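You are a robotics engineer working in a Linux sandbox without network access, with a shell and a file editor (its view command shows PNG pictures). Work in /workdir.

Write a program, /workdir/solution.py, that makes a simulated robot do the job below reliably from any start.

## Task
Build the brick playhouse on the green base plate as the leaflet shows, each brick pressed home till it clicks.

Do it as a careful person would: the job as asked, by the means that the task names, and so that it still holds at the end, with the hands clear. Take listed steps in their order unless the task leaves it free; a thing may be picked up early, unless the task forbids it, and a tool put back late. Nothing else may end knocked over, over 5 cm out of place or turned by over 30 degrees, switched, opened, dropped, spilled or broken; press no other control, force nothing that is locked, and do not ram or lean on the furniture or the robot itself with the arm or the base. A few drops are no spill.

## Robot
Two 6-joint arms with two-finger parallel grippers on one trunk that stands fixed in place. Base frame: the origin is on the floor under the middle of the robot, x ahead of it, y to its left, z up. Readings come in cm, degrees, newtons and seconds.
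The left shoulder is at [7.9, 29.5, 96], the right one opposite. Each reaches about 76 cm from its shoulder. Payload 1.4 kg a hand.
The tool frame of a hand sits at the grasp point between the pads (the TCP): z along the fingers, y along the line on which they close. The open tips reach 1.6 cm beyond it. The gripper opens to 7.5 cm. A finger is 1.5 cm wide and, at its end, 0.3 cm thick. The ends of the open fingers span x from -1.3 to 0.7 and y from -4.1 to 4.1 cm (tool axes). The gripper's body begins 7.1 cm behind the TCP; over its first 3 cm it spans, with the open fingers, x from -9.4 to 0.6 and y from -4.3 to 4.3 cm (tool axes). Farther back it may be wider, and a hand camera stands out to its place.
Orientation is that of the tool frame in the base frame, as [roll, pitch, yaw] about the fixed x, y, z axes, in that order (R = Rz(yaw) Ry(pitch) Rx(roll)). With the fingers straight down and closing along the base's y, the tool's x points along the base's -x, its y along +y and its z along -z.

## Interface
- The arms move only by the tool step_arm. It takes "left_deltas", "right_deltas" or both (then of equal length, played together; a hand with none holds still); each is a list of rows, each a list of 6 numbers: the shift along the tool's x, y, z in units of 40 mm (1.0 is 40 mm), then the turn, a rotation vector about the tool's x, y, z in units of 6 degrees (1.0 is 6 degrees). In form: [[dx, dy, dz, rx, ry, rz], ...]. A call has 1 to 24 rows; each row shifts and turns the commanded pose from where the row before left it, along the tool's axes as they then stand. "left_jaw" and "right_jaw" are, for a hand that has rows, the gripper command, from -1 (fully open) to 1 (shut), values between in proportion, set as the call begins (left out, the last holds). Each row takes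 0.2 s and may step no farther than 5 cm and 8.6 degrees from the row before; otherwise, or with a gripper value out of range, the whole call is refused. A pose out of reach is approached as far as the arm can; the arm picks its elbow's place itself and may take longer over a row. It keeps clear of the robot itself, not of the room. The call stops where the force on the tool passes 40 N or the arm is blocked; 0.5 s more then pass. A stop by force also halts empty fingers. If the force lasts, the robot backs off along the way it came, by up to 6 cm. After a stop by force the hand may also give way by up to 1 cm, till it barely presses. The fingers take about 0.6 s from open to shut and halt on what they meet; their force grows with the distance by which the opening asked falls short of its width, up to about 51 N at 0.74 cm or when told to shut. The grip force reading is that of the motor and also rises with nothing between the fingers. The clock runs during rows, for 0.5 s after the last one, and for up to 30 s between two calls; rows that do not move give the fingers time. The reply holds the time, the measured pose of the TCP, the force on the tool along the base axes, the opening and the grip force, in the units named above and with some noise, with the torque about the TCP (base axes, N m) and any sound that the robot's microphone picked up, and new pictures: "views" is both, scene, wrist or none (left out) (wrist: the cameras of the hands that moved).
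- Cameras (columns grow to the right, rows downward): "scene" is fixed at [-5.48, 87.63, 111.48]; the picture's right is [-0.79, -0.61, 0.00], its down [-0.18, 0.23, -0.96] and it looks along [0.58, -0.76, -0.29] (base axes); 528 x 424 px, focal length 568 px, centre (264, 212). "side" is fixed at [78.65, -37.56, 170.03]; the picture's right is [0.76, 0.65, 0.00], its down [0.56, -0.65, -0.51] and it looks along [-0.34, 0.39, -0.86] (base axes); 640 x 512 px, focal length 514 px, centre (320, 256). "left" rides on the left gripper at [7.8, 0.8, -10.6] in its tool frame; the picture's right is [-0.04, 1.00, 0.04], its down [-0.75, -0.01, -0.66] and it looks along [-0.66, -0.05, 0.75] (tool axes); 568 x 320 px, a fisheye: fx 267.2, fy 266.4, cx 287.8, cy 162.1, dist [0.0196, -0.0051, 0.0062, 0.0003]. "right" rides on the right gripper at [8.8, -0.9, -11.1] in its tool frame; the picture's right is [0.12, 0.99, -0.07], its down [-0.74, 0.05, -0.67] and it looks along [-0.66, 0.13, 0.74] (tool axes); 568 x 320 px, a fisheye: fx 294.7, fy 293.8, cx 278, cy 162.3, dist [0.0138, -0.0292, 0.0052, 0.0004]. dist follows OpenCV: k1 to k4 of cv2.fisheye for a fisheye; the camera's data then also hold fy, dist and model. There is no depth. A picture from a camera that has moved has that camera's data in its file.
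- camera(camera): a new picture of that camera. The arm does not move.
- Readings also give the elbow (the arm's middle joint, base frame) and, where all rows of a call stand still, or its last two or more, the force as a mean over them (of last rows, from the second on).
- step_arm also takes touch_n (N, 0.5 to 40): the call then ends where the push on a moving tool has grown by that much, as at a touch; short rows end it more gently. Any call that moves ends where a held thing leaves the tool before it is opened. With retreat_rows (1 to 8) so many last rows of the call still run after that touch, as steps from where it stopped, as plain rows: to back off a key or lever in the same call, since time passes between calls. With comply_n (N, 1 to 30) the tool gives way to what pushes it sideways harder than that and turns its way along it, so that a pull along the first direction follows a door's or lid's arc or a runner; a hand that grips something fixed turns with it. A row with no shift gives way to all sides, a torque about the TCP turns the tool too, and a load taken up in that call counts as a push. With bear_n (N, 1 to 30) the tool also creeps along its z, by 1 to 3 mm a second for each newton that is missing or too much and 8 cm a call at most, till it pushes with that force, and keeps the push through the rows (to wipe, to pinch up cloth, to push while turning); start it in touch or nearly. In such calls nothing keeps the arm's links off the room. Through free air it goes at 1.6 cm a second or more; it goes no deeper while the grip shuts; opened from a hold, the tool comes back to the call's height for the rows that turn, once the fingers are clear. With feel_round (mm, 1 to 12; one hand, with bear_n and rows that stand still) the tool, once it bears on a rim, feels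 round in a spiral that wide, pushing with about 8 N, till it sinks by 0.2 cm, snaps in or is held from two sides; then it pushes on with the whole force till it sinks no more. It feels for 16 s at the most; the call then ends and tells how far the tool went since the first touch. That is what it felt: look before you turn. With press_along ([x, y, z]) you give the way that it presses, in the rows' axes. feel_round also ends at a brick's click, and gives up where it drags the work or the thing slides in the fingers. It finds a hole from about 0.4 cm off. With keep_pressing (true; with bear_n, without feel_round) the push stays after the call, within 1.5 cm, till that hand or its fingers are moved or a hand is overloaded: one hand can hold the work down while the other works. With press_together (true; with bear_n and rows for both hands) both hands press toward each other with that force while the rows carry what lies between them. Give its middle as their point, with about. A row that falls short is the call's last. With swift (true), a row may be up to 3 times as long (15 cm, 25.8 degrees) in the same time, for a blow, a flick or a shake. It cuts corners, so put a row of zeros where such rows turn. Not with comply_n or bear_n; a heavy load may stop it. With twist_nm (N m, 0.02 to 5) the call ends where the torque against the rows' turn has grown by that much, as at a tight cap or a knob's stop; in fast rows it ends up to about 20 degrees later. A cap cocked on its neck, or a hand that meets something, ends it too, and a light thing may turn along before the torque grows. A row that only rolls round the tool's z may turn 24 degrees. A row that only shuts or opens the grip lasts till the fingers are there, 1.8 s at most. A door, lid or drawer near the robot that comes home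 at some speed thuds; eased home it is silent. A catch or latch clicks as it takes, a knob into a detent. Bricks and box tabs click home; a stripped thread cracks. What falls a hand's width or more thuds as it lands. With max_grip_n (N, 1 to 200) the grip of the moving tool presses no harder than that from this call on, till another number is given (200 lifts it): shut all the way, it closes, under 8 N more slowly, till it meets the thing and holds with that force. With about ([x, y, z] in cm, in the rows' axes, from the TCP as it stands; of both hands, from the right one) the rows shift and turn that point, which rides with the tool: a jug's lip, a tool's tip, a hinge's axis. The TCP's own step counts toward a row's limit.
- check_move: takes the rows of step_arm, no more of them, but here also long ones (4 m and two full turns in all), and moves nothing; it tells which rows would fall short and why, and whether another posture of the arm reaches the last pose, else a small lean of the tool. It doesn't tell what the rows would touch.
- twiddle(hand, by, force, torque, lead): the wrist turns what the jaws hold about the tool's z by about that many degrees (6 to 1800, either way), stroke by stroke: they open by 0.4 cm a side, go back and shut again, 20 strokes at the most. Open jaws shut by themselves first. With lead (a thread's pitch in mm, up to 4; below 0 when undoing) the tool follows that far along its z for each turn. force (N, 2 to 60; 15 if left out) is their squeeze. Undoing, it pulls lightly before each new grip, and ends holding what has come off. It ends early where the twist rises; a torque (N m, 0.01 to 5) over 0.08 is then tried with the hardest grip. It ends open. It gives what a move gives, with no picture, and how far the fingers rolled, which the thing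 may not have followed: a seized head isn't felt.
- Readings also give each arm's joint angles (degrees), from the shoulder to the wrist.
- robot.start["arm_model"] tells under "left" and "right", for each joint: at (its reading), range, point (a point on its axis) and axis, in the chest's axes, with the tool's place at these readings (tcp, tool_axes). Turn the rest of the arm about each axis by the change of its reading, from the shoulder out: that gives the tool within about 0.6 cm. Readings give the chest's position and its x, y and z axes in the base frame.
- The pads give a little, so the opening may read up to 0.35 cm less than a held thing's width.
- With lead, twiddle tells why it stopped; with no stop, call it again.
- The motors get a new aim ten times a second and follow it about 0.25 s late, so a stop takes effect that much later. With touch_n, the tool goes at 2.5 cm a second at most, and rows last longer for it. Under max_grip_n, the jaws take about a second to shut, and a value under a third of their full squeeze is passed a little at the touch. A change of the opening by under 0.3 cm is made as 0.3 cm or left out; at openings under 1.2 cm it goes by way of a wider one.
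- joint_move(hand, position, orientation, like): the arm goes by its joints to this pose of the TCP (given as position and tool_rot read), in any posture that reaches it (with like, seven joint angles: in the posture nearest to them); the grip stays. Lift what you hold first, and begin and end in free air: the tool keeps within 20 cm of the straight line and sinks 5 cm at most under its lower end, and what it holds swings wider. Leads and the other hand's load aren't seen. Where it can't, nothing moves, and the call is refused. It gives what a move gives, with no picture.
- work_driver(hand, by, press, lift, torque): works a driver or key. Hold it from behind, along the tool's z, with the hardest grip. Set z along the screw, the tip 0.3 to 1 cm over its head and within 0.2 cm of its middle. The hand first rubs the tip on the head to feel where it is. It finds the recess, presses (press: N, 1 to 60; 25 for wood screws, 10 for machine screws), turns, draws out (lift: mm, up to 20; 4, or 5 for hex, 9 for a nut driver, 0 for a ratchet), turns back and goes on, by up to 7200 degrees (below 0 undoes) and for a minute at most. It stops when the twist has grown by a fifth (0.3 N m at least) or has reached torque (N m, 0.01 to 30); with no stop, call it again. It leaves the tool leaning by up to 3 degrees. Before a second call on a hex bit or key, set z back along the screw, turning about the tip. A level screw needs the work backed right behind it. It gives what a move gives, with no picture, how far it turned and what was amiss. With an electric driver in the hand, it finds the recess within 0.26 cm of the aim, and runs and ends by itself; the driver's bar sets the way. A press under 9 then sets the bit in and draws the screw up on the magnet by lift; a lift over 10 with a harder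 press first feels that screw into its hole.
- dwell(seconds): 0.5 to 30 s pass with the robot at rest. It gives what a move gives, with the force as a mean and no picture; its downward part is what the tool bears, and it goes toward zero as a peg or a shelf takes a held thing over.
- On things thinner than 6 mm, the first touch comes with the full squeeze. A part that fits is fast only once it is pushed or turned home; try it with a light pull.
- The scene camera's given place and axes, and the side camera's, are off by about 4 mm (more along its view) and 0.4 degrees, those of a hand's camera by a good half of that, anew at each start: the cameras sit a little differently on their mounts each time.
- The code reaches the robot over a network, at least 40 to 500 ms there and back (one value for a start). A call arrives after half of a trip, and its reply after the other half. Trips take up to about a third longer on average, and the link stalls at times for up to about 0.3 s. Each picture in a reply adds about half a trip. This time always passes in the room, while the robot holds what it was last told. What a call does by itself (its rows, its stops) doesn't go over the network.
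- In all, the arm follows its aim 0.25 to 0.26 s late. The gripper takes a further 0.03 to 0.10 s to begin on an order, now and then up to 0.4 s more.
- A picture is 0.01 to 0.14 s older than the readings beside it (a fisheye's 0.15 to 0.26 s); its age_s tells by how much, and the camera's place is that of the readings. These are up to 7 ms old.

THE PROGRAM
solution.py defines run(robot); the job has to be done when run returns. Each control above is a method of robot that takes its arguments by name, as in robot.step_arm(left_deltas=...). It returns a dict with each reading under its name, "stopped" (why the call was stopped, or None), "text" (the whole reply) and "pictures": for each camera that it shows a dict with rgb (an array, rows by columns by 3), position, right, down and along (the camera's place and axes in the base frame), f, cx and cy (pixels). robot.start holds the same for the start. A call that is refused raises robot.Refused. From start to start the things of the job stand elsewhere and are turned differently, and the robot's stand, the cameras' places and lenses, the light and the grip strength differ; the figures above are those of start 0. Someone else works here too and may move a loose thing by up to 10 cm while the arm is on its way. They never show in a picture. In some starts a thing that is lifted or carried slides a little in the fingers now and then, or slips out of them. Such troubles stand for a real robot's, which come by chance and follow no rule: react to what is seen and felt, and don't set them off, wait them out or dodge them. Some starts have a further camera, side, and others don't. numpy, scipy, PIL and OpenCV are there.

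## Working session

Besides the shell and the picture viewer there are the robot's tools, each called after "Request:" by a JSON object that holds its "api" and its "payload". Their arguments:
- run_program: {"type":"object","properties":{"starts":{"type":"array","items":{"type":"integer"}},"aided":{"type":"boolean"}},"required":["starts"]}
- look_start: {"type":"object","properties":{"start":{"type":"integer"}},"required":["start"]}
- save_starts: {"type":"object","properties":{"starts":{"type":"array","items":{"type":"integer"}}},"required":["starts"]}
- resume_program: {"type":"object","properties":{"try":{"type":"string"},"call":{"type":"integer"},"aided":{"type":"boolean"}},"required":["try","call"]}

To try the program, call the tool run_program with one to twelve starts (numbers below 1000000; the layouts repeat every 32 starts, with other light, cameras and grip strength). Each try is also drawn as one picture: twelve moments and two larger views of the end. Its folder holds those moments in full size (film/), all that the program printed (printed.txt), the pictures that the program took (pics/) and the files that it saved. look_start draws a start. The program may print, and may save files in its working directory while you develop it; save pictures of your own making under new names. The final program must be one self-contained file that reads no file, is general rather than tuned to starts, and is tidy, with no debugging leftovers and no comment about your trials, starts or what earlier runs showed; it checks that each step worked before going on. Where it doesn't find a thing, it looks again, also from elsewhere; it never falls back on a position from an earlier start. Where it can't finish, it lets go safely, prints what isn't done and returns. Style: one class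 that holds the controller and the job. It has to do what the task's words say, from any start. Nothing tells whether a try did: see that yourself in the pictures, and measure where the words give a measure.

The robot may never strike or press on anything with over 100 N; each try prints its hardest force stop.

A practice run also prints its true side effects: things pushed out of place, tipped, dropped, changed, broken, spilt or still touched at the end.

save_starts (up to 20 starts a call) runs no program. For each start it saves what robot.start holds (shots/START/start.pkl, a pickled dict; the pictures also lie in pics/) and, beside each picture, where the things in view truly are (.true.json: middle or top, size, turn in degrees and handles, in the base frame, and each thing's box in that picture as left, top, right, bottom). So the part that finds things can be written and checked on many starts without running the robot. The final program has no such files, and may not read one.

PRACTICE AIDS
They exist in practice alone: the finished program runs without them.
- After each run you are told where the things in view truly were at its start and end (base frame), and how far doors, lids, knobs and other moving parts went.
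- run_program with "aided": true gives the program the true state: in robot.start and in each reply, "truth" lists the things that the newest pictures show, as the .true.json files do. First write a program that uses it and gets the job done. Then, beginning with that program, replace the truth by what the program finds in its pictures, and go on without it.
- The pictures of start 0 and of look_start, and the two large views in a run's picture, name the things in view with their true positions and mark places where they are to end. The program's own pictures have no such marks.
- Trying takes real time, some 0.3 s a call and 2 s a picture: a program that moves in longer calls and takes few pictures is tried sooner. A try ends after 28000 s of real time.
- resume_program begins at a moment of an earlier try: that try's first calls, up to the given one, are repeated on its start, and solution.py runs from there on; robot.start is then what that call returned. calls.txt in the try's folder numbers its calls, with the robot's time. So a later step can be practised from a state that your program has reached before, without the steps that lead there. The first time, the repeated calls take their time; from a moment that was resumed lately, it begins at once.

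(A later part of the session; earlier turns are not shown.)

Request:
{"api": "run_program", "payload": {"starts": [169,170,171,173,175,176,180,184,185,187,190,191], "aided": true}}

```text
start 169: the program ran to its end; ended at 228 s after 121 calls; force stops 0; side effects: none; picture: runs/026_start169/film.png
truly, at the start (base frame, cm): green base plate middle [54.0, 6.8, 74.8], turned -91.0 degrees; yellow two-by-three brick middle [50.9, 40.0, 75.5], turned -8.0 degrees; yellow two-by-three brick middle [48.7, 31.6, 75.5], turned -67.0 degrees; yellow one-by-two brick middle [39.7, 40.3, 75.5], turned -6.0 degrees; grey two-by-two building tile middle [29.2, -16.6, 73.7], turned 84.0 degrees; blue one-by-two brick middle [39.6, 43.6, 75.5], turned -171.0 degrees; blue one-by-two brick middle [39.6, 15.3, 75.5], turned -57.0 degrees; yellow one-by-six brick middle [36.8, -28.0, 75.5], turned 91.0 degrees; red round brick middle [42.6, -21.3, 75.5], turned 74.0 degrees; yellow one-by-six brick middle [39.7, -13.2, 75.5], turned -23.0 degrees; white one-by-two window frame middle [30.5, 33.5, 75.5], turned 59.0 degrees; white one-by-two window frame middle [51.7, 18.6, 76.4], turned 15.0 degrees; white three-by-six building plate middle [43.2, 22.9, 74.8], turned -67.0 degrees; yellow two-by-three brick middle [52.2, -14.6, 75.5], turned 19.0 degrees; orange two-by-three sloped brick middle [51.1, -29.7, 75.5], turned 111.0 degrees; orange two-by-three sloped brick middle [47.4, -43.5, 74.6], turned -47.0 degrees
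truly, at the end (base frame, cm): green base plate middle [53.5, 6.8, 74.8], turned -90.0 degrees; yellow two-by-three brick middle [50.9, 40.0, 75.5], turned -8.0 degrees; yellow two-by-three brick middle [48.7, 31.6, 75.5], turned -67.0 degrees; yellow one-by-two brick middle [39.7, 40.3, 75.5], turned -6.0 degrees; grey two-by-two building tile middle [29.2, -16.6, 73.7], turned 84.0 degrees; blue one-by-two brick middle [39.6, 43.6, 75.5], turned -171.0 degrees; blue one-by-two brick middle [35.5, 20.7, 75.5], turned -57.0 degrees; yellow one-by-six brick middle [36.8, -28.0, 75.5], turned 91.0 degrees; red round brick middle [42.6, -21.3, 75.5], turned 74.0 degrees; yellow one-by-six brick middle [39.7, -13.2, 75.5], turned -23.0 degrees; white one-by-two window frame middle [30.5, 33.5, 75.5], turned 59.0 degrees; white one-by-two window frame middle [51.7, 18.6, 76.4], turned 15.0 degrees; white three-by-six building plate middle [43.2, 22.9, 74.8], turned -67.0 degrees; yellow two-by-three brick middle [52.2, -14.6, 75.5], turned 19.0 degrees; orange two-by-three sloped brick middle [51.1, -29.7, 75.5], turned 111.0 degrees; orange two-by-three sloped brick middle [47.4, -43.5, 74.6], turned -47.0 degrees
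built 0

start 170: the program ran to its end; ended at 857 s after 331 calls; force stops 0; side effects: playhouse on the floor; playhouse on the floor; playhouse on the floor; playhouse on the floor; playhouse on the floor; playhouse on the floor; picture: runs/026_start170/film.png
truly, at the start (base frame, cm): green base plate middle [51.2, 3.1, 74.7], turned -97.0 degrees; yellow two-by-three brick middle [50.7, 39.9, 75.3], turned 160.0 degrees; yellow two-by-three brick middle [49.0, 32.3, 75.3], turned 94.0 degrees; yellow one-by-two brick middle [33.6, 40.6, 75.3], turned 141.0 degrees; grey two-by-two building tile middle [53.8, -35.7, 74.4], turned 49.0 degrees; blue one-by-two brick middle [44.2, 37.3, 75.3], turned -120.0 degrees; blue one-by-two brick middle [31.7, 23.8, 75.3], turned 50.0 degrees; yellow one-by-six brick middle [42.8, -26.5, 75.3], turned -67.0 degrees; red round brick middle [36.4, -36.4, 75.3], turned 107.0 degrees; yellow one-by-six brick middle [34.4, -15.6, 75.3], turned 115.0 degrees; white one-by-two window frame middle [34.4, 32.9, 76.3], turned 161.0 degrees; white one-by-two window frame middle [33.5, 16.7, 76.3], turned -124.0 degrees; white three-by-six building plate middle [43.5, 21.2, 74.7], turned 99.0 degrees; yellow two-by-three brick middle [52.7, -17.0, 75.3], turned 151.0 degrees; orange two-by-three sloped brick middle [50.7, -28.7, 75.3], turned -162.0 degrees; orange two-by-three sloped brick middle [52.5, -48.0, 74.4], turned -138.0 degrees
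truly, at the end (base frame, cm): green base plate middle [38.7, 23.1, -0.2], turned 52.0 degrees; yellow two-by-three brick middle [43.6, 25.4, 1.0], turned 142.0 degrees; yellow two-by-three brick middle [39.7, 20.4, 1.0], turned -38.0 degrees; yellow one-by-two brick middle [42.9, 21.9, 1.0], turned -128.0 degrees; grey two-by-two building tile middle [37.2, 26.3, 0.2], turned 142.0 degrees; blue one-by-two brick middle [38.5, 29.3, 1.0], turned 52.0 degrees; blue one-by-two brick middle [34.6, 24.3, 1.0], turned -128.0 degrees; yellow one-by-six brick middle [42.8, -26.5, 75.3], turned -67.0 degrees; red round brick middle [41.7, 38.6, 75.3], turned -78.0 degrees; yellow one-by-six brick middle [34.2, -15.8, 75.3], turned 117.0 degrees; white one-by-two window frame middle [34.4, 32.9, 76.3], turned 161.0 degrees; white one-by-two window frame middle [33.5, 16.7, 76.3], turned -124.0 degrees; white three-by-six building plate middle [43.5, 21.2, 74.7], turned 99.0 degrees; yellow two-by-three brick middle [52.6, -17.0, 75.3], turned 151.0 degrees; orange two-by-three sloped brick middle [50.6, -28.7, 75.3], turned -162.0 degrees; orange two-by-three sloped brick middle [52.5, -48.0, 74.4], turned -138.0 degrees
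built 6

start 171: the program ran to its end; ended at 1396 s after 656 calls; force stops 0; side effects: none; picture: runs/026_start171/film.png
truly, at the start (base frame, cm): green base plate middle [46.0, 9.7, 74.4], turned 3.0 degrees; yellow two-by-three brick middle [38.2, 50.2, 74.7], turned -19.0 degrees; yellow two-by-three brick middle [52.5, 35.1, 75.1], turned -178.0 degrees; yellow one-by-two brick middle [51.3, 49.6, 75.1], turned 111.0 degrees; grey two-by-two building tile middle [32.5, -13.0, 73.3], turned 108.0 degrees; blue one-by-two brick middle [41.3, 55.7, 74.2], turned 109.0 degrees; blue one-by-two brick middle [66.0, 17.6, 75.1], turned -176.0 degrees; yellow one-by-six brick middle [39.3, -28.0, 75.1], turned 64.0 degrees; red round brick middle [57.1, -25.6, 75.1], turned 3.0 degrees; yellow one-by-six brick middle [41.4, -11.8, 75.1], turned 21.0 degrees; white one-by-two window frame middle [42.3, 36.5, 76.0], turned 77.0 degrees; white one-by-two window frame middle [34.9, 24.3, 75.1], turned -25.0 degrees; white three-by-six building plate middle [51.4, 28.1, 74.4], turned 25.0 degrees; yellow two-by-three brick middle [52.6, -33.8, 75.1], turned 96.0 degrees; orange two-by-three sloped brick middle [58.5, 45.9, 75.1], turned 79.0 degrees; orange two-by-three sloped brick middle [45.0, -36.4, 74.7], turned -152.0 degrees
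truly, at the end (base frame, cm): green base plate middle [45.0, 9.9, 74.4], turned 2.0 degrees; yellow two-by-three brick middle [46.5, 12.3, 75.7], turned -88.0 degrees; yellow two-by-three brick middle [40.1, 12.2, 75.7], turned 92.0 degrees; yellow one-by-two brick middle [43.3, 13.8, 75.7], turned 2.0 degrees; grey two-by-two building tile middle [43.5, 6.7, 74.9], turned -178.0 degrees; blue one-by-two brick middle [40.3, 5.8, 75.7], turned 2.0 degrees; blue one-by-two brick middle [46.7, 6.0, 75.7], turned -178.0 degrees; yellow one-by-six brick middle [43.3, 13.9, 79.6], turned -178.0 degrees; red round brick middle [51.5, 6.9, 75.7], turned -88.0 degrees; yellow one-by-six brick middle [43.3, 13.8, 77.6], turned -178.0 degrees; white one-by-two window frame middle [40.2, 10.6, 78.6], turned 2.0 degrees; white one-by-two window frame middle [46.6, 10.8, 78.6], turned -178.0 degrees; white three-by-six building plate middle [43.3, 12.3, 80.9], turned 2.0 degrees; yellow two-by-three brick middle [43.3, 12.3, 82.1], turned -88.0 degrees; orange two-by-three sloped brick middle [40.1, 12.2, 82.1], turned -178.0 degrees; orange two-by-three sloped brick middle [41.7, 12.2, 84.1], turned -178.0 degrees
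built 18

start 173: the program ran to its end; ended at 1380 s after 641 calls; force stops 0; side effects: none; picture: runs/026_start173/film.png
truly, at the start (base frame, cm): green base plate middle [44.6, -18.0, 76.1], turned -1.0 degrees; yellow two-by-three brick middle [58.7, -23.0, 76.7], turned 68.0 degrees; yellow two-by-three brick middle [52.6, 15.6, 76.7], turned -150.0 degrees; yellow one-by-two brick middle [48.2, 33.7, 75.8], turned 145.0 degrees; grey two-by-two building tile middle [39.5, -37.8, 75.9], turned 30.0 degrees; blue one-by-two brick middle [37.4, 24.8, 76.7], turned -159.0 degrees; blue one-by-two brick middle [31.4, -11.1, 76.7], turned 134.0 degrees; yellow one-by-six brick middle [50.6, -49.9, 76.7], turned -141.0 degrees; red round brick middle [38.6, -46.5, 76.7], turned 155.0 degrees; yellow one-by-six brick middle [33.5, -29.4, 76.7], turned 89.0 degrees; white one-by-two window frame middle [36.6, 19.0, 77.7], turned -54.0 degrees; white one-by-two window frame middle [49.5, 1.0, 77.7], turned 168.0 degrees; white three-by-six building plate middle [38.4, 4.4, 76.1], turned -65.0 degrees; yellow two-by-three brick middle [43.8, 14.8, 76.7], turned 45.0 degrees; orange two-by-three sloped brick middle [57.7, -30.4, 76.7], turned 77.0 degrees; orange two-by-three sloped brick middle [26.6, -46.0, 76.4], turned -159.0 degrees
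truly, at the end (base frame, cm): green base plate middle [40.6, -10.8, 76.1], turned -6.0 degrees; yellow two-by-three brick middle [39.3, -8.3, 83.8], turned -96.0 degrees; yellow two-by-three brick middle [36.1, -8.0, 77.3], turned -96.0 degrees; yellow one-by-two brick middle [39.4, -6.7, 77.3], turned 174.0 degrees; grey two-by-two building tile middle [38.7, -13.9, 76.5], turned 174.0 degrees; blue one-by-two brick middle [41.8, -15.0, 77.4], turned -6.0 degrees; blue one-by-two brick middle [35.4, -14.3, 77.4], turned 174.0 degrees; yellow one-by-six brick middle [39.4, -6.7, 81.2], turned 174.0 degrees; red round brick middle [46.6, -14.7, 77.4], turned 84.0 degrees; yellow one-by-six brick middle [39.4, -6.7, 79.3], turned -6.0 degrees; white one-by-two window frame middle [35.9, -9.5, 80.2], turned 174.0 degrees; white one-by-two window frame middle [42.3, -10.2, 80.2], turned 174.0 degrees; white three-by-six building plate middle [39.3, -8.3, 82.5], turned 174.0 degrees; yellow two-by-three brick middle [42.4, -8.6, 77.3], turned 84.0 degrees; orange two-by-three sloped brick middle [37.7, -8.1, 85.7], turned 174.0 degrees; orange two-by-three sloped brick middle [36.1, -7.9, 83.8], turned 174.0 degrees
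built 18

start 175: the program ran to its end; ended at 1489 s after 561 calls; force stops 0; side effects: none; picture: runs/026_start175/film.png
truly, at the start (base frame, cm): green base plate middle [46.2, -1.3, 75.0], turned -13.0 degrees; yellow two-by-three brick middle [52.9, 33.2, 75.3], turned 148.0 degrees; yellow two-by-three brick middle [35.1, 18.3, 75.6], turned 152.0 degrees; yellow one-by-two brick middle [39.5, -12.8, 75.6], turned 44.0 degrees; grey two-by-two building tile middle [56.8, -42.4, 74.8], turned -20.0 degrees; blue one-by-two brick middle [42.9, 31.2, 75.6], turned 17.0 degrees; blue one-by-two brick middle [49.1, 25.4, 75.6], turned -137.0 degrees; yellow one-by-six brick middle [33.7, -46.6, 75.6], turned 9.0 degrees; red round brick middle [55.3, -24.6, 75.6], turned 170.0 degrees; yellow one-by-six brick middle [38.0, -29.5, 75.6], turned -172.0 degrees; white one-by-two window frame middle [31.5, 24.4, 75.7], turned -32.0 degrees; white one-by-two window frame middle [58.2, -5.2, 76.6], turned 128.0 degrees; white three-by-six building plate middle [33.7, 7.7, 75.0], turned -69.0 degrees; yellow two-by-three brick middle [44.7, 18.6, 75.6], turned 113.0 degrees; orange two-by-three sloped brick middle [31.8, -26.2, 75.5], turned -84.0 degrees; orange two-by-three sloped brick middle [32.5, -38.7, 75.6], turned 27.0 degrees
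truly, at the end (base frame, cm): green base plate middle [45.4, -1.6, 75.0], turned -14.0 degrees; yellow two-by-three brick middle [52.9, 33.3, 75.2], turned 148.0 degrees; yellow two-by-three brick middle [47.6, 0.3, 76.3], turned 76.0 degrees; yellow one-by-two brick middle [44.9, 2.7, 76.3], turned 166.0 degrees; grey two-by-two building tile middle [43.1, -4.3, 75.4], turned 76.0 degrees; blue one-by-two brick middle [46.0, -5.9, 76.3], turned 166.0 degrees; blue one-by-two brick middle [39.8, -4.3, 76.3], turned 166.0 degrees; yellow one-by-six brick middle [44.9, 2.7, 80.1], turned -14.0 degrees; red round brick middle [50.8, -6.3, 76.3], turned 76.0 degrees; yellow one-by-six brick middle [44.9, 2.7, 78.2], turned 166.0 degrees; white one-by-two window frame middle [41.0, 0.4, 79.1], turned 166.0 degrees; white one-by-two window frame middle [47.2, -1.2, 79.2], turned 166.0 degrees; white three-by-six building plate middle [44.4, 0.9, 81.8], turned 165.0 degrees; yellow two-by-three brick middle [41.4, 1.9, 76.3], turned 76.0 degrees; orange two-by-three sloped brick middle [31.7, -26.2, 75.5], turned -84.0 degrees; orange two-by-three sloped brick middle [32.5, -38.6, 75.6], turned 27.0 degrees
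built 12

start 176: the program ran to its end; ended at 1504 s after 664 calls; force stops 0; side effects: none; picture: runs/026_start176/film.png
truly, at the start (base frame, cm): green base plate middle [51.7, -3.1, 76.0], turned 119.0 degrees; yellow two-by-three brick middle [37.6, 25.1, 76.7], turned 8.0 degrees; yellow two-by-three brick middle [32.5, 2.6, 76.7], turned -68.0 degrees; yellow one-by-two brick middle [32.7, 35.5, 76.7], turned 157.0 degrees; grey two-by-two building tile middle [49.4, -36.6, 75.8], turned 178.0 degrees; blue one-by-two brick middle [30.8, 45.0, 75.8], turned 49.0 degrees; blue one-by-two brick middle [28.2, -0.9, 75.8], turned 128.0 degrees; yellow one-by-six brick middle [33.6, -33.2, 76.7], turned -39.0 degrees; red round brick middle [56.3, -31.4, 76.7], turned -107.0 degrees; yellow one-by-six brick middle [37.9, -20.5, 76.7], turned -124.0 degrees; white one-by-two window frame middle [27.2, 29.4, 76.7], turned -84.0 degrees; white one-by-two window frame middle [46.8, 19.8, 77.6], turned -39.0 degrees; white three-by-six building plate middle [37.3, 16.7, 76.0], turned -7.0 degrees; yellow two-by-three brick middle [54.7, -17.1, 76.7], turned 112.0 degrees; orange two-by-three sloped brick middle [48.2, -29.3, 76.7], turned -156.0 degrees; orange two-by-three sloped brick middle [47.6, -46.2, 76.3], turned -118.0 degrees
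truly, at the end (base frame, cm): green base plate middle [37.3, -0.2, 76.0], turned 46.0 degrees; yellow two-by-three brick middle [32.2, -2.0, 77.3], turned -44.0 degrees; yellow two-by-three brick middle [36.6, 2.7, 77.3], turned -44.0 degrees; yellow one-by-two brick middle [33.3, 1.5, 77.3], turned 46.0 degrees; grey two-by-two building tile middle [38.5, -3.5, 76.4], turned 136.0 degrees; blue one-by-two brick middle [41.3, -1.8, 77.3], turned 46.0 degrees; blue one-by-two brick middle [36.8, -6.4, 77.3], turned -134.0 degrees; yellow one-by-six brick middle [33.3, 1.5, 81.1], turned 46.0 degrees; red round brick middle [44.0, 2.3, 77.3], turned -134.0 degrees; yellow one-by-six brick middle [33.3, 1.5, 79.2], turned -134.0 degrees; white one-by-two window frame middle [37.8, 1.6, 80.2], turned -134.0 degrees; white one-by-two window frame middle [33.4, -3.1, 80.2], turned -134.0 degrees; white three-by-six building plate middle [34.4, 0.3, 82.4], turned 46.0 degrees; yellow two-by-three brick middle [34.4, 0.3, 83.7], turned -44.0 degrees; orange two-by-three sloped brick middle [35.5, 1.5, 85.6], turned 46.0 degrees; orange two-by-three sloped brick middle [36.6, 2.7, 83.7], turned 46.0 degrees
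built 18

start 180: the program ran to its end; ended at 1113 s after 502 calls; force stops 0; side effects: none; picture: runs/026_start180/film.png
truly, at the start (base frame, cm): green base plate middle [48.1, 10.8, 75.8], turned -175.0 degrees; yellow two-by-three brick middle [40.1, 40.1, 76.4], turned 166.0 degrees; yellow two-by-three brick middle [50.7, -31.6, 76.4], turned 14.0 degrees; yellow one-by-two brick middle [30.6, 51.6, 76.0], turned 97.0 degrees; grey two-by-two building tile middle [37.3, -12.0, 75.6], turned 150.0 degrees; blue one-by-two brick middle [45.0, 45.0, 76.4], turned -140.0 degrees; blue one-by-two brick middle [49.3, 29.8, 76.4], turned -173.0 degrees; yellow one-by-six brick middle [35.6, -31.2, 76.4], turned -146.0 degrees; red round brick middle [50.2, -21.8, 76.4], turned -174.0 degrees; yellow one-by-six brick middle [32.1, -8.8, 76.4], turned 91.0 degrees; white one-by-two window frame middle [27.0, 50.6, 76.5], turned -79.0 degrees; white one-by-two window frame middle [34.5, 18.1, 77.4], turned 30.0 degrees; white three-by-six building plate middle [41.1, 26.9, 75.8], turned -9.0 degrees; yellow two-by-three brick middle [34.1, 11.2, 76.4], turned -162.0 degrees; orange two-by-three sloped brick middle [53.0, -8.4, 76.4], turned -70.0 degrees; orange two-by-three sloped brick middle [31.9, -23.0, 76.4], turned -39.0 degrees
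truly, at the end (base frame, cm): green base plate middle [39.0, 6.0, 75.8], turned -107.0 degrees; yellow two-by-three brick middle [37.2, 8.2, 77.0], turned 163.0 degrees; yellow two-by-three brick middle [36.3, 5.2, 83.5], turned 163.0 degrees; yellow one-by-two brick middle [34.7, 5.6, 77.0], turned 73.0 degrees; grey two-by-two building tile middle [41.6, 3.5, 76.2], turned 73.0 degrees; blue one-by-two brick middle [41.5, 0.2, 77.0], turned 73.0 degrees; blue one-by-two brick middle [43.3, 6.3, 77.0], turned -107.0 degrees; yellow one-by-six brick middle [34.7, 5.6, 80.9], turned -107.0 degrees; red round brick middle [44.0, 11.2, 77.1], turned 163.0 degrees; yellow one-by-six brick middle [34.7, 5.6, 79.0], turned 73.0 degrees; white one-by-two window frame middle [36.9, 1.6, 79.9], turned -107.0 degrees; white one-by-two window frame middle [38.7, 7.8, 79.9], turned 73.0 degrees; white three-by-six building plate middle [36.3, 5.2, 82.2], turned -107.0 degrees; yellow two-by-three brick middle [35.3, 2.1, 77.0], turned 163.0 degrees; orange two-by-three sloped brick middle [36.8, 6.7, 85.4], turned 73.0 degrees; orange two-by-three sloped brick middle [37.2, 8.2, 83.5], turned 73.0 degrees
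built 18

start 184: the program ran to its end; ended at 400 s after 144 calls; force stops 0; side effects: none; picture: runs/026_start184/film.png
truly, at the start (base frame, cm): green base plate middle [42.6, 5.8, 75.1], turned -84.0 degrees; yellow two-by-three brick middle [26.6, 48.1, 74.9], turned -103.0 degrees; yellow two-by-three brick middle [46.6, 47.8, 75.4], turned -116.0 degrees; yellow one-by-two brick middle [37.0, 50.2, 74.9], turned -118.0 degrees; grey two-by-two building tile middle [23.1, -18.4, 74.0], turned 36.0 degrees; blue one-by-two brick middle [39.9, 39.2, 75.8], turned 165.0 degrees; blue one-by-two brick middle [41.9, 26.2, 75.8], turned -174.0 degrees; yellow one-by-six brick middle [43.7, -31.6, 75.8], turned 151.0 degrees; red round brick middle [43.1, -19.3, 75.8], turned 169.0 degrees; yellow one-by-six brick middle [32.9, -12.3, 75.8], turned -95.0 degrees; white one-by-two window frame middle [28.7, 35.4, 76.7], turned -145.0 degrees; white one-by-two window frame middle [24.9, 30.3, 75.8], turned 72.0 degrees; white three-by-six building plate middle [27.5, 8.9, 75.1], turned 69.0 degrees; yellow two-by-three brick middle [23.2, -29.2, 75.3], turned 81.0 degrees; orange two-by-three sloped brick middle [23.4, -12.5, 75.4], turned 108.0 degrees; orange two-by-three sloped brick middle [32.7, -27.3, 75.8], turned -33.0 degrees
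truly, at the end (base frame, cm): green base plate middle [42.6, 5.8, 75.1], turned -84.0 degrees; yellow two-by-three brick middle [26.6, 48.1, 74.9], turned -103.0 degrees; yellow two-by-three brick middle [46.6, 47.8, 75.4], turned -116.0 degrees; yellow one-by-two brick middle [37.0, 50.2, 74.9], turned -118.0 degrees; grey two-by-two building tile middle [23.1, -18.4, 74.0], turned 36.0 degrees; blue one-by-two brick middle [39.9, 39.2, 75.8], turned 165.0 degrees; blue one-by-two brick middle [41.9, 26.2, 75.8], turned -174.0 degrees; yellow one-by-six brick middle [43.7, -31.6, 75.8], turned 151.0 degrees; red round brick middle [43.1, -19.3, 75.8], turned 169.0 degrees; yellow one-by-six brick middle [32.9, -12.3, 75.8], turned -95.0 degrees; white one-by-two window frame middle [28.7, 35.4, 76.7], turned -145.0 degrees; white one-by-two window frame middle [24.9, 30.3, 75.8], turned 72.0 degrees; white three-by-six building plate middle [27.5, 8.9, 75.1], turned 69.0 degrees; yellow two-by-three brick middle [23.2, -29.2, 75.3], turned 81.0 degrees; orange two-by-three sloped brick middle [23.4, -12.5, 75.4], turned 108.0 degrees; orange two-by-three sloped brick middle [32.7, -27.3, 75.8], turned -33.0 degrees
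built 0

start 185: the program ran to its end; ended at 602 s after 295 calls; force stops 0; side effects: none; picture: runs/026_start185/film.png
truly, at the start (base frame, cm): green base plate middle [45.7, 1.4, 75.3], turned 98.0 degrees; yellow two-by-three brick middle [27.8, 30.9, 75.9], turned -75.0 degrees; yellow two-by-three brick middle [41.1, 12.9, 75.9], turned 83.0 degrees; yellow one-by-two brick middle [26.3, -7.0, 75.9], turned -91.0 degrees; grey two-by-two building tile middle [37.6, -22.6, 75.1], turned -139.0 degrees; blue one-by-two brick middle [27.3, 45.5, 75.0], turned -27.0 degrees; blue one-by-two brick middle [34.5, 37.1, 75.9], turned -132.0 degrees; yellow one-by-six brick middle [31.8, -28.0, 75.9], turned -75.0 degrees; red round brick middle [29.0, -1.4, 75.9], turned 140.0 degrees; yellow one-by-six brick middle [25.4, -22.1, 75.9], turned 21.0 degrees; white one-by-two window frame middle [35.9, 25.0, 76.9], turned -165.0 degrees; white one-by-two window frame middle [33.2, 11.7, 76.9], turned 54.0 degrees; white three-by-six building plate middle [21.2, 7.4, 74.4], turned -96.0 degrees; yellow two-by-three brick middle [25.6, -45.9, 75.5], turned 27.0 degrees; orange two-by-three sloped brick middle [46.2, -17.4, 75.9], turned 167.0 degrees; orange two-by-three sloped brick middle [40.3, -38.6, 75.9], turned -2.0 degrees
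truly, at the end (base frame, cm): green base plate middle [43.9, 2.4, 75.3], turned 99.0 degrees; yellow two-by-three brick middle [27.8, 31.0, 75.9], turned -75.0 degrees; yellow two-by-three brick middle [42.3, -2.7, 76.6], turned 9.0 degrees; yellow one-by-two brick middle [40.2, 0.2, 76.6], turned -81.0 degrees; grey two-by-two building tile middle [47.4, 1.3, 75.7], turned 99.0 degrees; blue one-by-two brick middle [47.7, 4.6, 76.6], turned -82.0 degrees; blue one-by-two brick middle [48.6, -1.7, 76.6], turned 99.0 degrees; yellow one-by-six brick middle [40.2, 0.2, 78.5], turned 99.0 degrees; red round brick middle [46.1, 9.2, 76.6], turned 99.0 degrees; yellow one-by-six brick middle [40.2, 0.2, 80.4], turned 99.0 degrees; white one-by-two window frame middle [43.9, -2.5, 79.5], turned -81.0 degrees; white one-by-two window frame middle [42.9, 3.9, 79.5], turned 99.0 degrees; white three-by-six building plate middle [21.2, 7.4, 74.4], turned -96.0 degrees; yellow two-by-three brick middle [41.3, 3.6, 76.6], turned -171.0 degrees; orange two-by-three sloped brick middle [46.2, -17.4, 75.9], turned 167.0 degrees; orange two-by-three sloped brick middle [40.3, -38.6, 75.9], turned -2.0 degrees
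built 11

start 187: the program ran to its end; ended at 994 s after 494 calls; force stops 0; side effects: none; picture: runs/026_start187/film.png
truly, at the start (base frame, cm): green base plate middle [51.4, 10.1, 75.7], turned 18.0 degrees; yellow two-by-three brick middle [41.5, 40.0, 76.3], turned 82.0 degrees; yellow two-by-three brick middle [30.4, 42.8, 76.3], turned -70.0 degrees; yellow one-by-two brick middle [39.5, 54.9, 75.4], turned 160.0 degrees; grey two-by-two building tile middle [55.7, -21.9, 75.5], turned -83.0 degrees; blue one-by-two brick middle [44.1, 45.5, 76.3], turned 128.0 degrees; blue one-by-two brick middle [30.5, 22.7, 75.9], turned 176.0 degrees; yellow one-by-six brick middle [40.0, -29.8, 76.3], turned -22.0 degrees; red round brick middle [32.5, -14.2, 75.4], turned 38.0 degrees; yellow one-by-six brick middle [43.8, -8.8, 76.3], turned -62.0 degrees; white one-by-two window frame middle [49.2, 40.3, 77.3], turned -146.0 degrees; white one-by-two window frame middle [37.7, 17.9, 77.3], turned 148.0 degrees; white three-by-six building plate middle [33.6, 11.9, 75.7], turned -9.0 degrees; yellow two-by-three brick middle [53.2, -6.4, 76.3], turned -108.0 degrees; orange two-by-three sloped brick middle [38.9, -24.3, 76.3], turned 151.0 degrees; orange two-by-three sloped brick middle [54.0, -29.9, 76.3], turned 155.0 degrees
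truly, at the end (base frame, cm): green base plate middle [46.0, 5.7, 75.7], turned 59.0 degrees; yellow two-by-three brick middle [44.8, 8.3, 77.0], turned 149.0 degrees; yellow two-by-three brick middle [41.5, 2.8, 77.0], turned 149.0 degrees; yellow one-by-two brick middle [41.8, 6.4, 77.0], turned 59.0 degrees; grey two-by-two building tile middle [47.9, 2.7, 76.1], turned 149.0 degrees; blue one-by-two brick middle [47.0, -0.5, 77.0], turned -121.0 degrees; blue one-by-two brick middle [50.3, 5.0, 77.0], turned 59.0 degrees; yellow one-by-six brick middle [41.8, 6.4, 80.8], turned 59.0 degrees; red round brick middle [52.1, 9.5, 77.0], turned -121.0 degrees; yellow one-by-six brick middle [41.8, 6.4, 78.9], turned -121.0 degrees; white one-by-two window frame middle [42.8, 2.0, 79.8], turned -121.0 degrees; white one-by-two window frame middle [46.1, 7.5, 79.8], turned 59.0 degrees; white three-by-six building plate middle [43.1, 5.6, 82.1], turned -121.0 degrees; yellow two-by-three brick middle [43.1, 5.6, 83.4], turned -31.0 degrees; orange two-by-three sloped brick middle [42.3, 4.2, 85.3], turned -121.0 degrees; orange two-by-three sloped brick middle [43.9, 7.0, 85.3], turned 59.0 degrees
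built 18

start 190: the program ran to its end; ended at 715 s after 292 calls; force stops 0; side effects: playhouse on the floor; playhouse on the floor; playhouse on the floor; playhouse on the floor; playhouse on the floor; picture: runs/026_start190/film.png
truly, at the start (base frame, cm): green base plate middle [55.4, 6.4, 74.8], turned -85.0 degrees; yellow two-by-three brick middle [60.1, -19.6, 75.4], turned -163.0 degrees; yellow two-by-three brick middle [61.7, -8.3, 75.4], turned -27.0 degrees; yellow one-by-two brick middle [56.5, 57.7, 74.5], turned -118.0 degrees; grey two-by-two building tile middle [41.8, -32.7, 74.2], turned -85.0 degrees; blue one-by-two brick middle [50.4, 57.4, 74.5], turned -92.0 degrees; blue one-by-two brick middle [41.6, 10.9, 75.4], turned -30.0 degrees; yellow one-by-six brick middle [43.9, -18.0, 75.4], turned 140.0 degrees; red round brick middle [40.0, -25.1, 75.4], turned -128.0 degrees; yellow one-by-six brick middle [40.8, -3.8, 75.4], turned -69.0 degrees; white one-by-two window frame middle [48.3, 36.8, 76.4], turned 164.0 degrees; white one-by-two window frame middle [47.1, 20.6, 76.4], turned -88.0 degrees; white three-by-six building plate middle [52.3, 29.1, 74.8], turned 86.0 degrees; yellow two-by-three brick middle [60.8, 35.1, 75.4], turned -132.0 degrees; orange two-by-three sloped brick middle [63.6, 44.3, 75.4], turned 29.0 degrees; orange two-by-three sloped brick middle [50.5, -33.9, 75.1], turned 152.0 degrees
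truly, at the end (base frame, cm): green base plate middle [-6.8, -38.9, 1.6], turned -9.0 degrees; yellow two-by-three brick middle [-8.0, -36.0, 1.0], turned -99.0 degrees; yellow two-by-three brick middle [61.7, -8.3, 75.4], turned -27.0 degrees; yellow one-by-two brick middle [-4.6, -35.0, 1.4], turned 171.0 degrees; grey two-by-two building tile middle [-5.7, -42.0, 0.1], turned -99.0 degrees; blue one-by-two brick middle [50.4, 57.4, 74.5], turned -92.0 degrees; blue one-by-two brick middle [48.5, 48.8, 75.4], turned 0.0 degrees; yellow one-by-six brick middle [43.9, -18.0, 75.4], turned 140.0 degrees; red round brick middle [40.0, -25.0, 75.4], turned -128.0 degrees; yellow one-by-six brick middle [37.0, -4.4, 74.1], turned -80.0 degrees; white one-by-two window frame middle [48.3, 36.8, 76.4], turned 164.0 degrees; white one-by-two window frame middle [47.1, 20.7, 76.4], turned -88.0 degrees; white three-by-six building plate middle [52.2, 29.1, 74.8], turned 86.0 degrees; yellow two-by-three brick middle [-1.7, -37.0, 1.0], turned 81.0 degrees; orange two-by-three sloped brick middle [63.6, 44.3, 75.4], turned 29.0 degrees; orange two-by-three sloped brick middle [50.5, -33.9, 75.1], turned 152.0 degrees
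built 3

start 191: the program ran to its end; ended at 1159 s after 524 calls; force stops 1, the hardest at 40 N; side effects: none; picture: runs/026_start191/film.png
truly, at the start (base frame, cm): green base plate middle [49.7, -4.5, 75.3], turned -88.0 degrees; yellow two-by-three brick middle [53.6, 42.3, 75.5], turned 85.0 degrees; yellow two-by-three brick middle [46.7, 18.6, 75.9], turned 29.0 degrees; yellow one-by-two brick middle [31.5, -8.4, 75.9], turned -12.0 degrees; grey two-by-two building tile middle [45.7, -32.3, 75.1], turned 34.0 degrees; blue one-by-two brick middle [34.9, 36.4, 75.9], turned 99.0 degrees; blue one-by-two brick middle [43.9, 36.7, 75.9], turned -120.0 degrees; yellow one-by-six brick middle [37.9, -35.5, 75.9], turned 124.0 degrees; red round brick middle [35.3, -5.4, 75.9], turned -126.0 degrees; yellow one-by-six brick middle [27.3, -16.8, 75.6], turned -146.0 degrees; white one-by-two window frame middle [34.1, 29.7, 76.9], turned -55.0 degrees; white one-by-two window frame middle [48.4, 9.5, 76.9], turned -140.0 degrees; white three-by-six building plate middle [29.0, 3.7, 74.9], turned 84.0 degrees; yellow two-by-three brick middle [47.3, -18.6, 75.9], turned -133.0 degrees; orange two-by-three sloped brick middle [50.8, -24.2, 75.9], turned -34.0 degrees; orange two-by-three sloped brick middle [28.8, -30.7, 75.9], turned 144.0 degrees
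truly, at the end (base frame, cm): green base plate middle [42.9, -0.5, 75.3], turned -115.0 degrees; yellow two-by-three brick middle [40.0, -1.0, 83.0], turned -25.0 degrees; yellow two-by-three brick middle [38.7, -3.9, 76.6], turned -25.0 degrees; yellow one-by-two brick middle [38.6, -0.3, 76.6], turned -115.0 degrees; grey two-by-two building tile middle [45.1, -3.3, 75.7], turned -25.0 degrees; blue one-by-two brick middle [44.5, -6.6, 76.6], turned 65.0 degrees; blue one-by-two brick middle [47.2, -0.7, 76.6], turned -115.0 degrees; yellow one-by-six brick middle [38.6, -0.3, 78.5], turned -115.0 degrees; red round brick middle [48.4, 4.0, 76.6], turned -115.0 degrees; yellow one-by-six brick middle [38.6, -0.3, 80.4], turned -115.0 degrees; white one-by-two window frame middle [40.1, -4.6, 79.4], turned -115.0 degrees; white one-by-two window frame middle [42.8, 1.3, 79.4], turned -115.0 degrees; white three-by-six building plate middle [40.0, -1.0, 81.7], turned 65.0 degrees; yellow two-by-three brick middle [41.3, 1.9, 76.6], turned -25.0 degrees; orange two-by-three sloped brick middle [41.4, 1.9, 83.0], turned 65.0 degrees; orange two-by-three sloped brick middle [40.7, 0.5, 84.9], turned 65.0 degrees
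built 18
```

```bash
cd /workdir; ./sm '026*' | cut -c1-520; for s in 169 170 175 184 185 190; do tail -n 3 runs/026_start$s/tb.txt | cut -c1-150; done
```

```text
## 026_start169 {}
0@36:pD??S????????? <base plate has been moved|base plate has not come along|EXC KeyboardInterrupt()>
[121|35] END built 0 t 227.5 cpu 24 MB 462
## 026_start170 {}
6@189:pDp?p?p?p?p?p?p?pTDp?? <red round brick is not where it was|base plate is not where it was|red round brick (step 4), yellow 1x6 brick (step 4), yellow 1x6 brick (step>
[331|88] END built 6 t 856.6 cpu 70 MB 434
## 026_start171 {}
17@601:pDp?p.......cE <dark grey 2x2 brick is not where it was>
[656|188] END built 18 t 1396.2 cpu 81 MB 498
## 026_start173 {}
0@97:p?p..Ech1 <yellow 1x2 brick is not where it was>  4@210:p............cE  9@342:p...................E  12@450:p..............cE
[641|209] END built 18 t 1380.3 cpu 91 MB 512
## 026_start175 {'yellow 2x3 brick': -1, 'orange slope': 1}
0@61:p?p...Ech1 <yellow 1x2 brick is not where it was>  2@135:p?p..E <yellow 2x3 brick is not where it was>  5@225:p.....................................................E?Dp......cE <blue 1x2 brick does not go onto its studs>  12@472:? <yellow 2x3 brick (step 7), orange slope (step 7), orange slope (step 7), or>
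[561|205] END built 12 t 1489.0 cpu 100 MB 479
## 026_start176 {}
5@180:pDp...........Ech1  9@297:p..................................E?......E?p........Ech1 <white window does not go onto its studs|white window has not clicked>  10@423:p...................cE
[664|216] END built 18 t 1504.1 cpu 89 MB 456
## 026_start180 {}
4@161:p?p......cE <blue 1x2 brick is not where it was>
[502|145] END built 18 t 1112.8 cpu 59 MB 456
## 026_start184 {'orange slope': 4, 'yellow 1x2 brick': -1, 'yellow 2x3 brick': -3}
0@63:? <yellow 1x2 brick (step 2), yellow 2x3 brick (step 2), yellow 2x3 brick (ste>
[144|56] END built 0 t 400.1 cpu 44 MB 480
## 026_start185 {}
11@291:??????????? <there is no way to bring white 3x6 plate to its seat|EXC KeyboardInterrupt()>
[295|89] END built 11 t 602.3 cpu 45 MB 508
## 026_start187 {}
2@85:p?p.....cE <yellow 2x3 brick is not where it was>
[494|138] END built 18 t 993.5 cpu 57 MB 456
## 026_start190 {'yellow 1x6 brick': -1}
0@95:p..........................E  3@228:p..........E?!T? <base plate is not where it was|grey tile (step 3), blue 1x2 brick (step 3), blue 1x2 brick (step 3), red r>
[292|102] END built 3 t 715.1 cpu 47 MB 458
## 026_start191 {}
0@36:pD?S <base plate has been moved>  11@330:p....Ec#h1
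[524|146] END built 18 t 1159.3 cpu 65 MB 450
    if s.troubles>MAXT or os.path.exists('/workdir/dev/STOP'): raise KeyboardInterrupt
                                                               ^^^^^^^^^^^^^^^^^^^^^^^
KeyboardInterrupt
  File "/workdir/dev/frozen/sol.py", line 1297, in find_plate
    raise LookupError('the base plate is not to be seen')
LookupError: the base plate is not to be seen
  File "/workdir/dev/frozen/sol.py", line 1376, in find
    raise LookupError(f'no {kind.name} is to be found')
LookupError: no yellow 2x3 brick is to be found
  File "/workdir/dev/frozen/sol.py", line 1376, in find
    raise LookupError(f'no {kind.name} is to be found')
LookupError: no yellow 1x2 brick is to be found
    if s.troubles>MAXT or os.path.exists('/workdir/dev/STOP'): raise KeyboardInterrupt
                                                               ^^^^^^^^^^^^^^^^^^^^^^^
KeyboardInterrupt
  File "/workdir/dev/frozen/sol.py", line 1297, in find_plate
    raise LookupError('the base plate is not to be seen')
LookupError: the base plate is not to be seen
```

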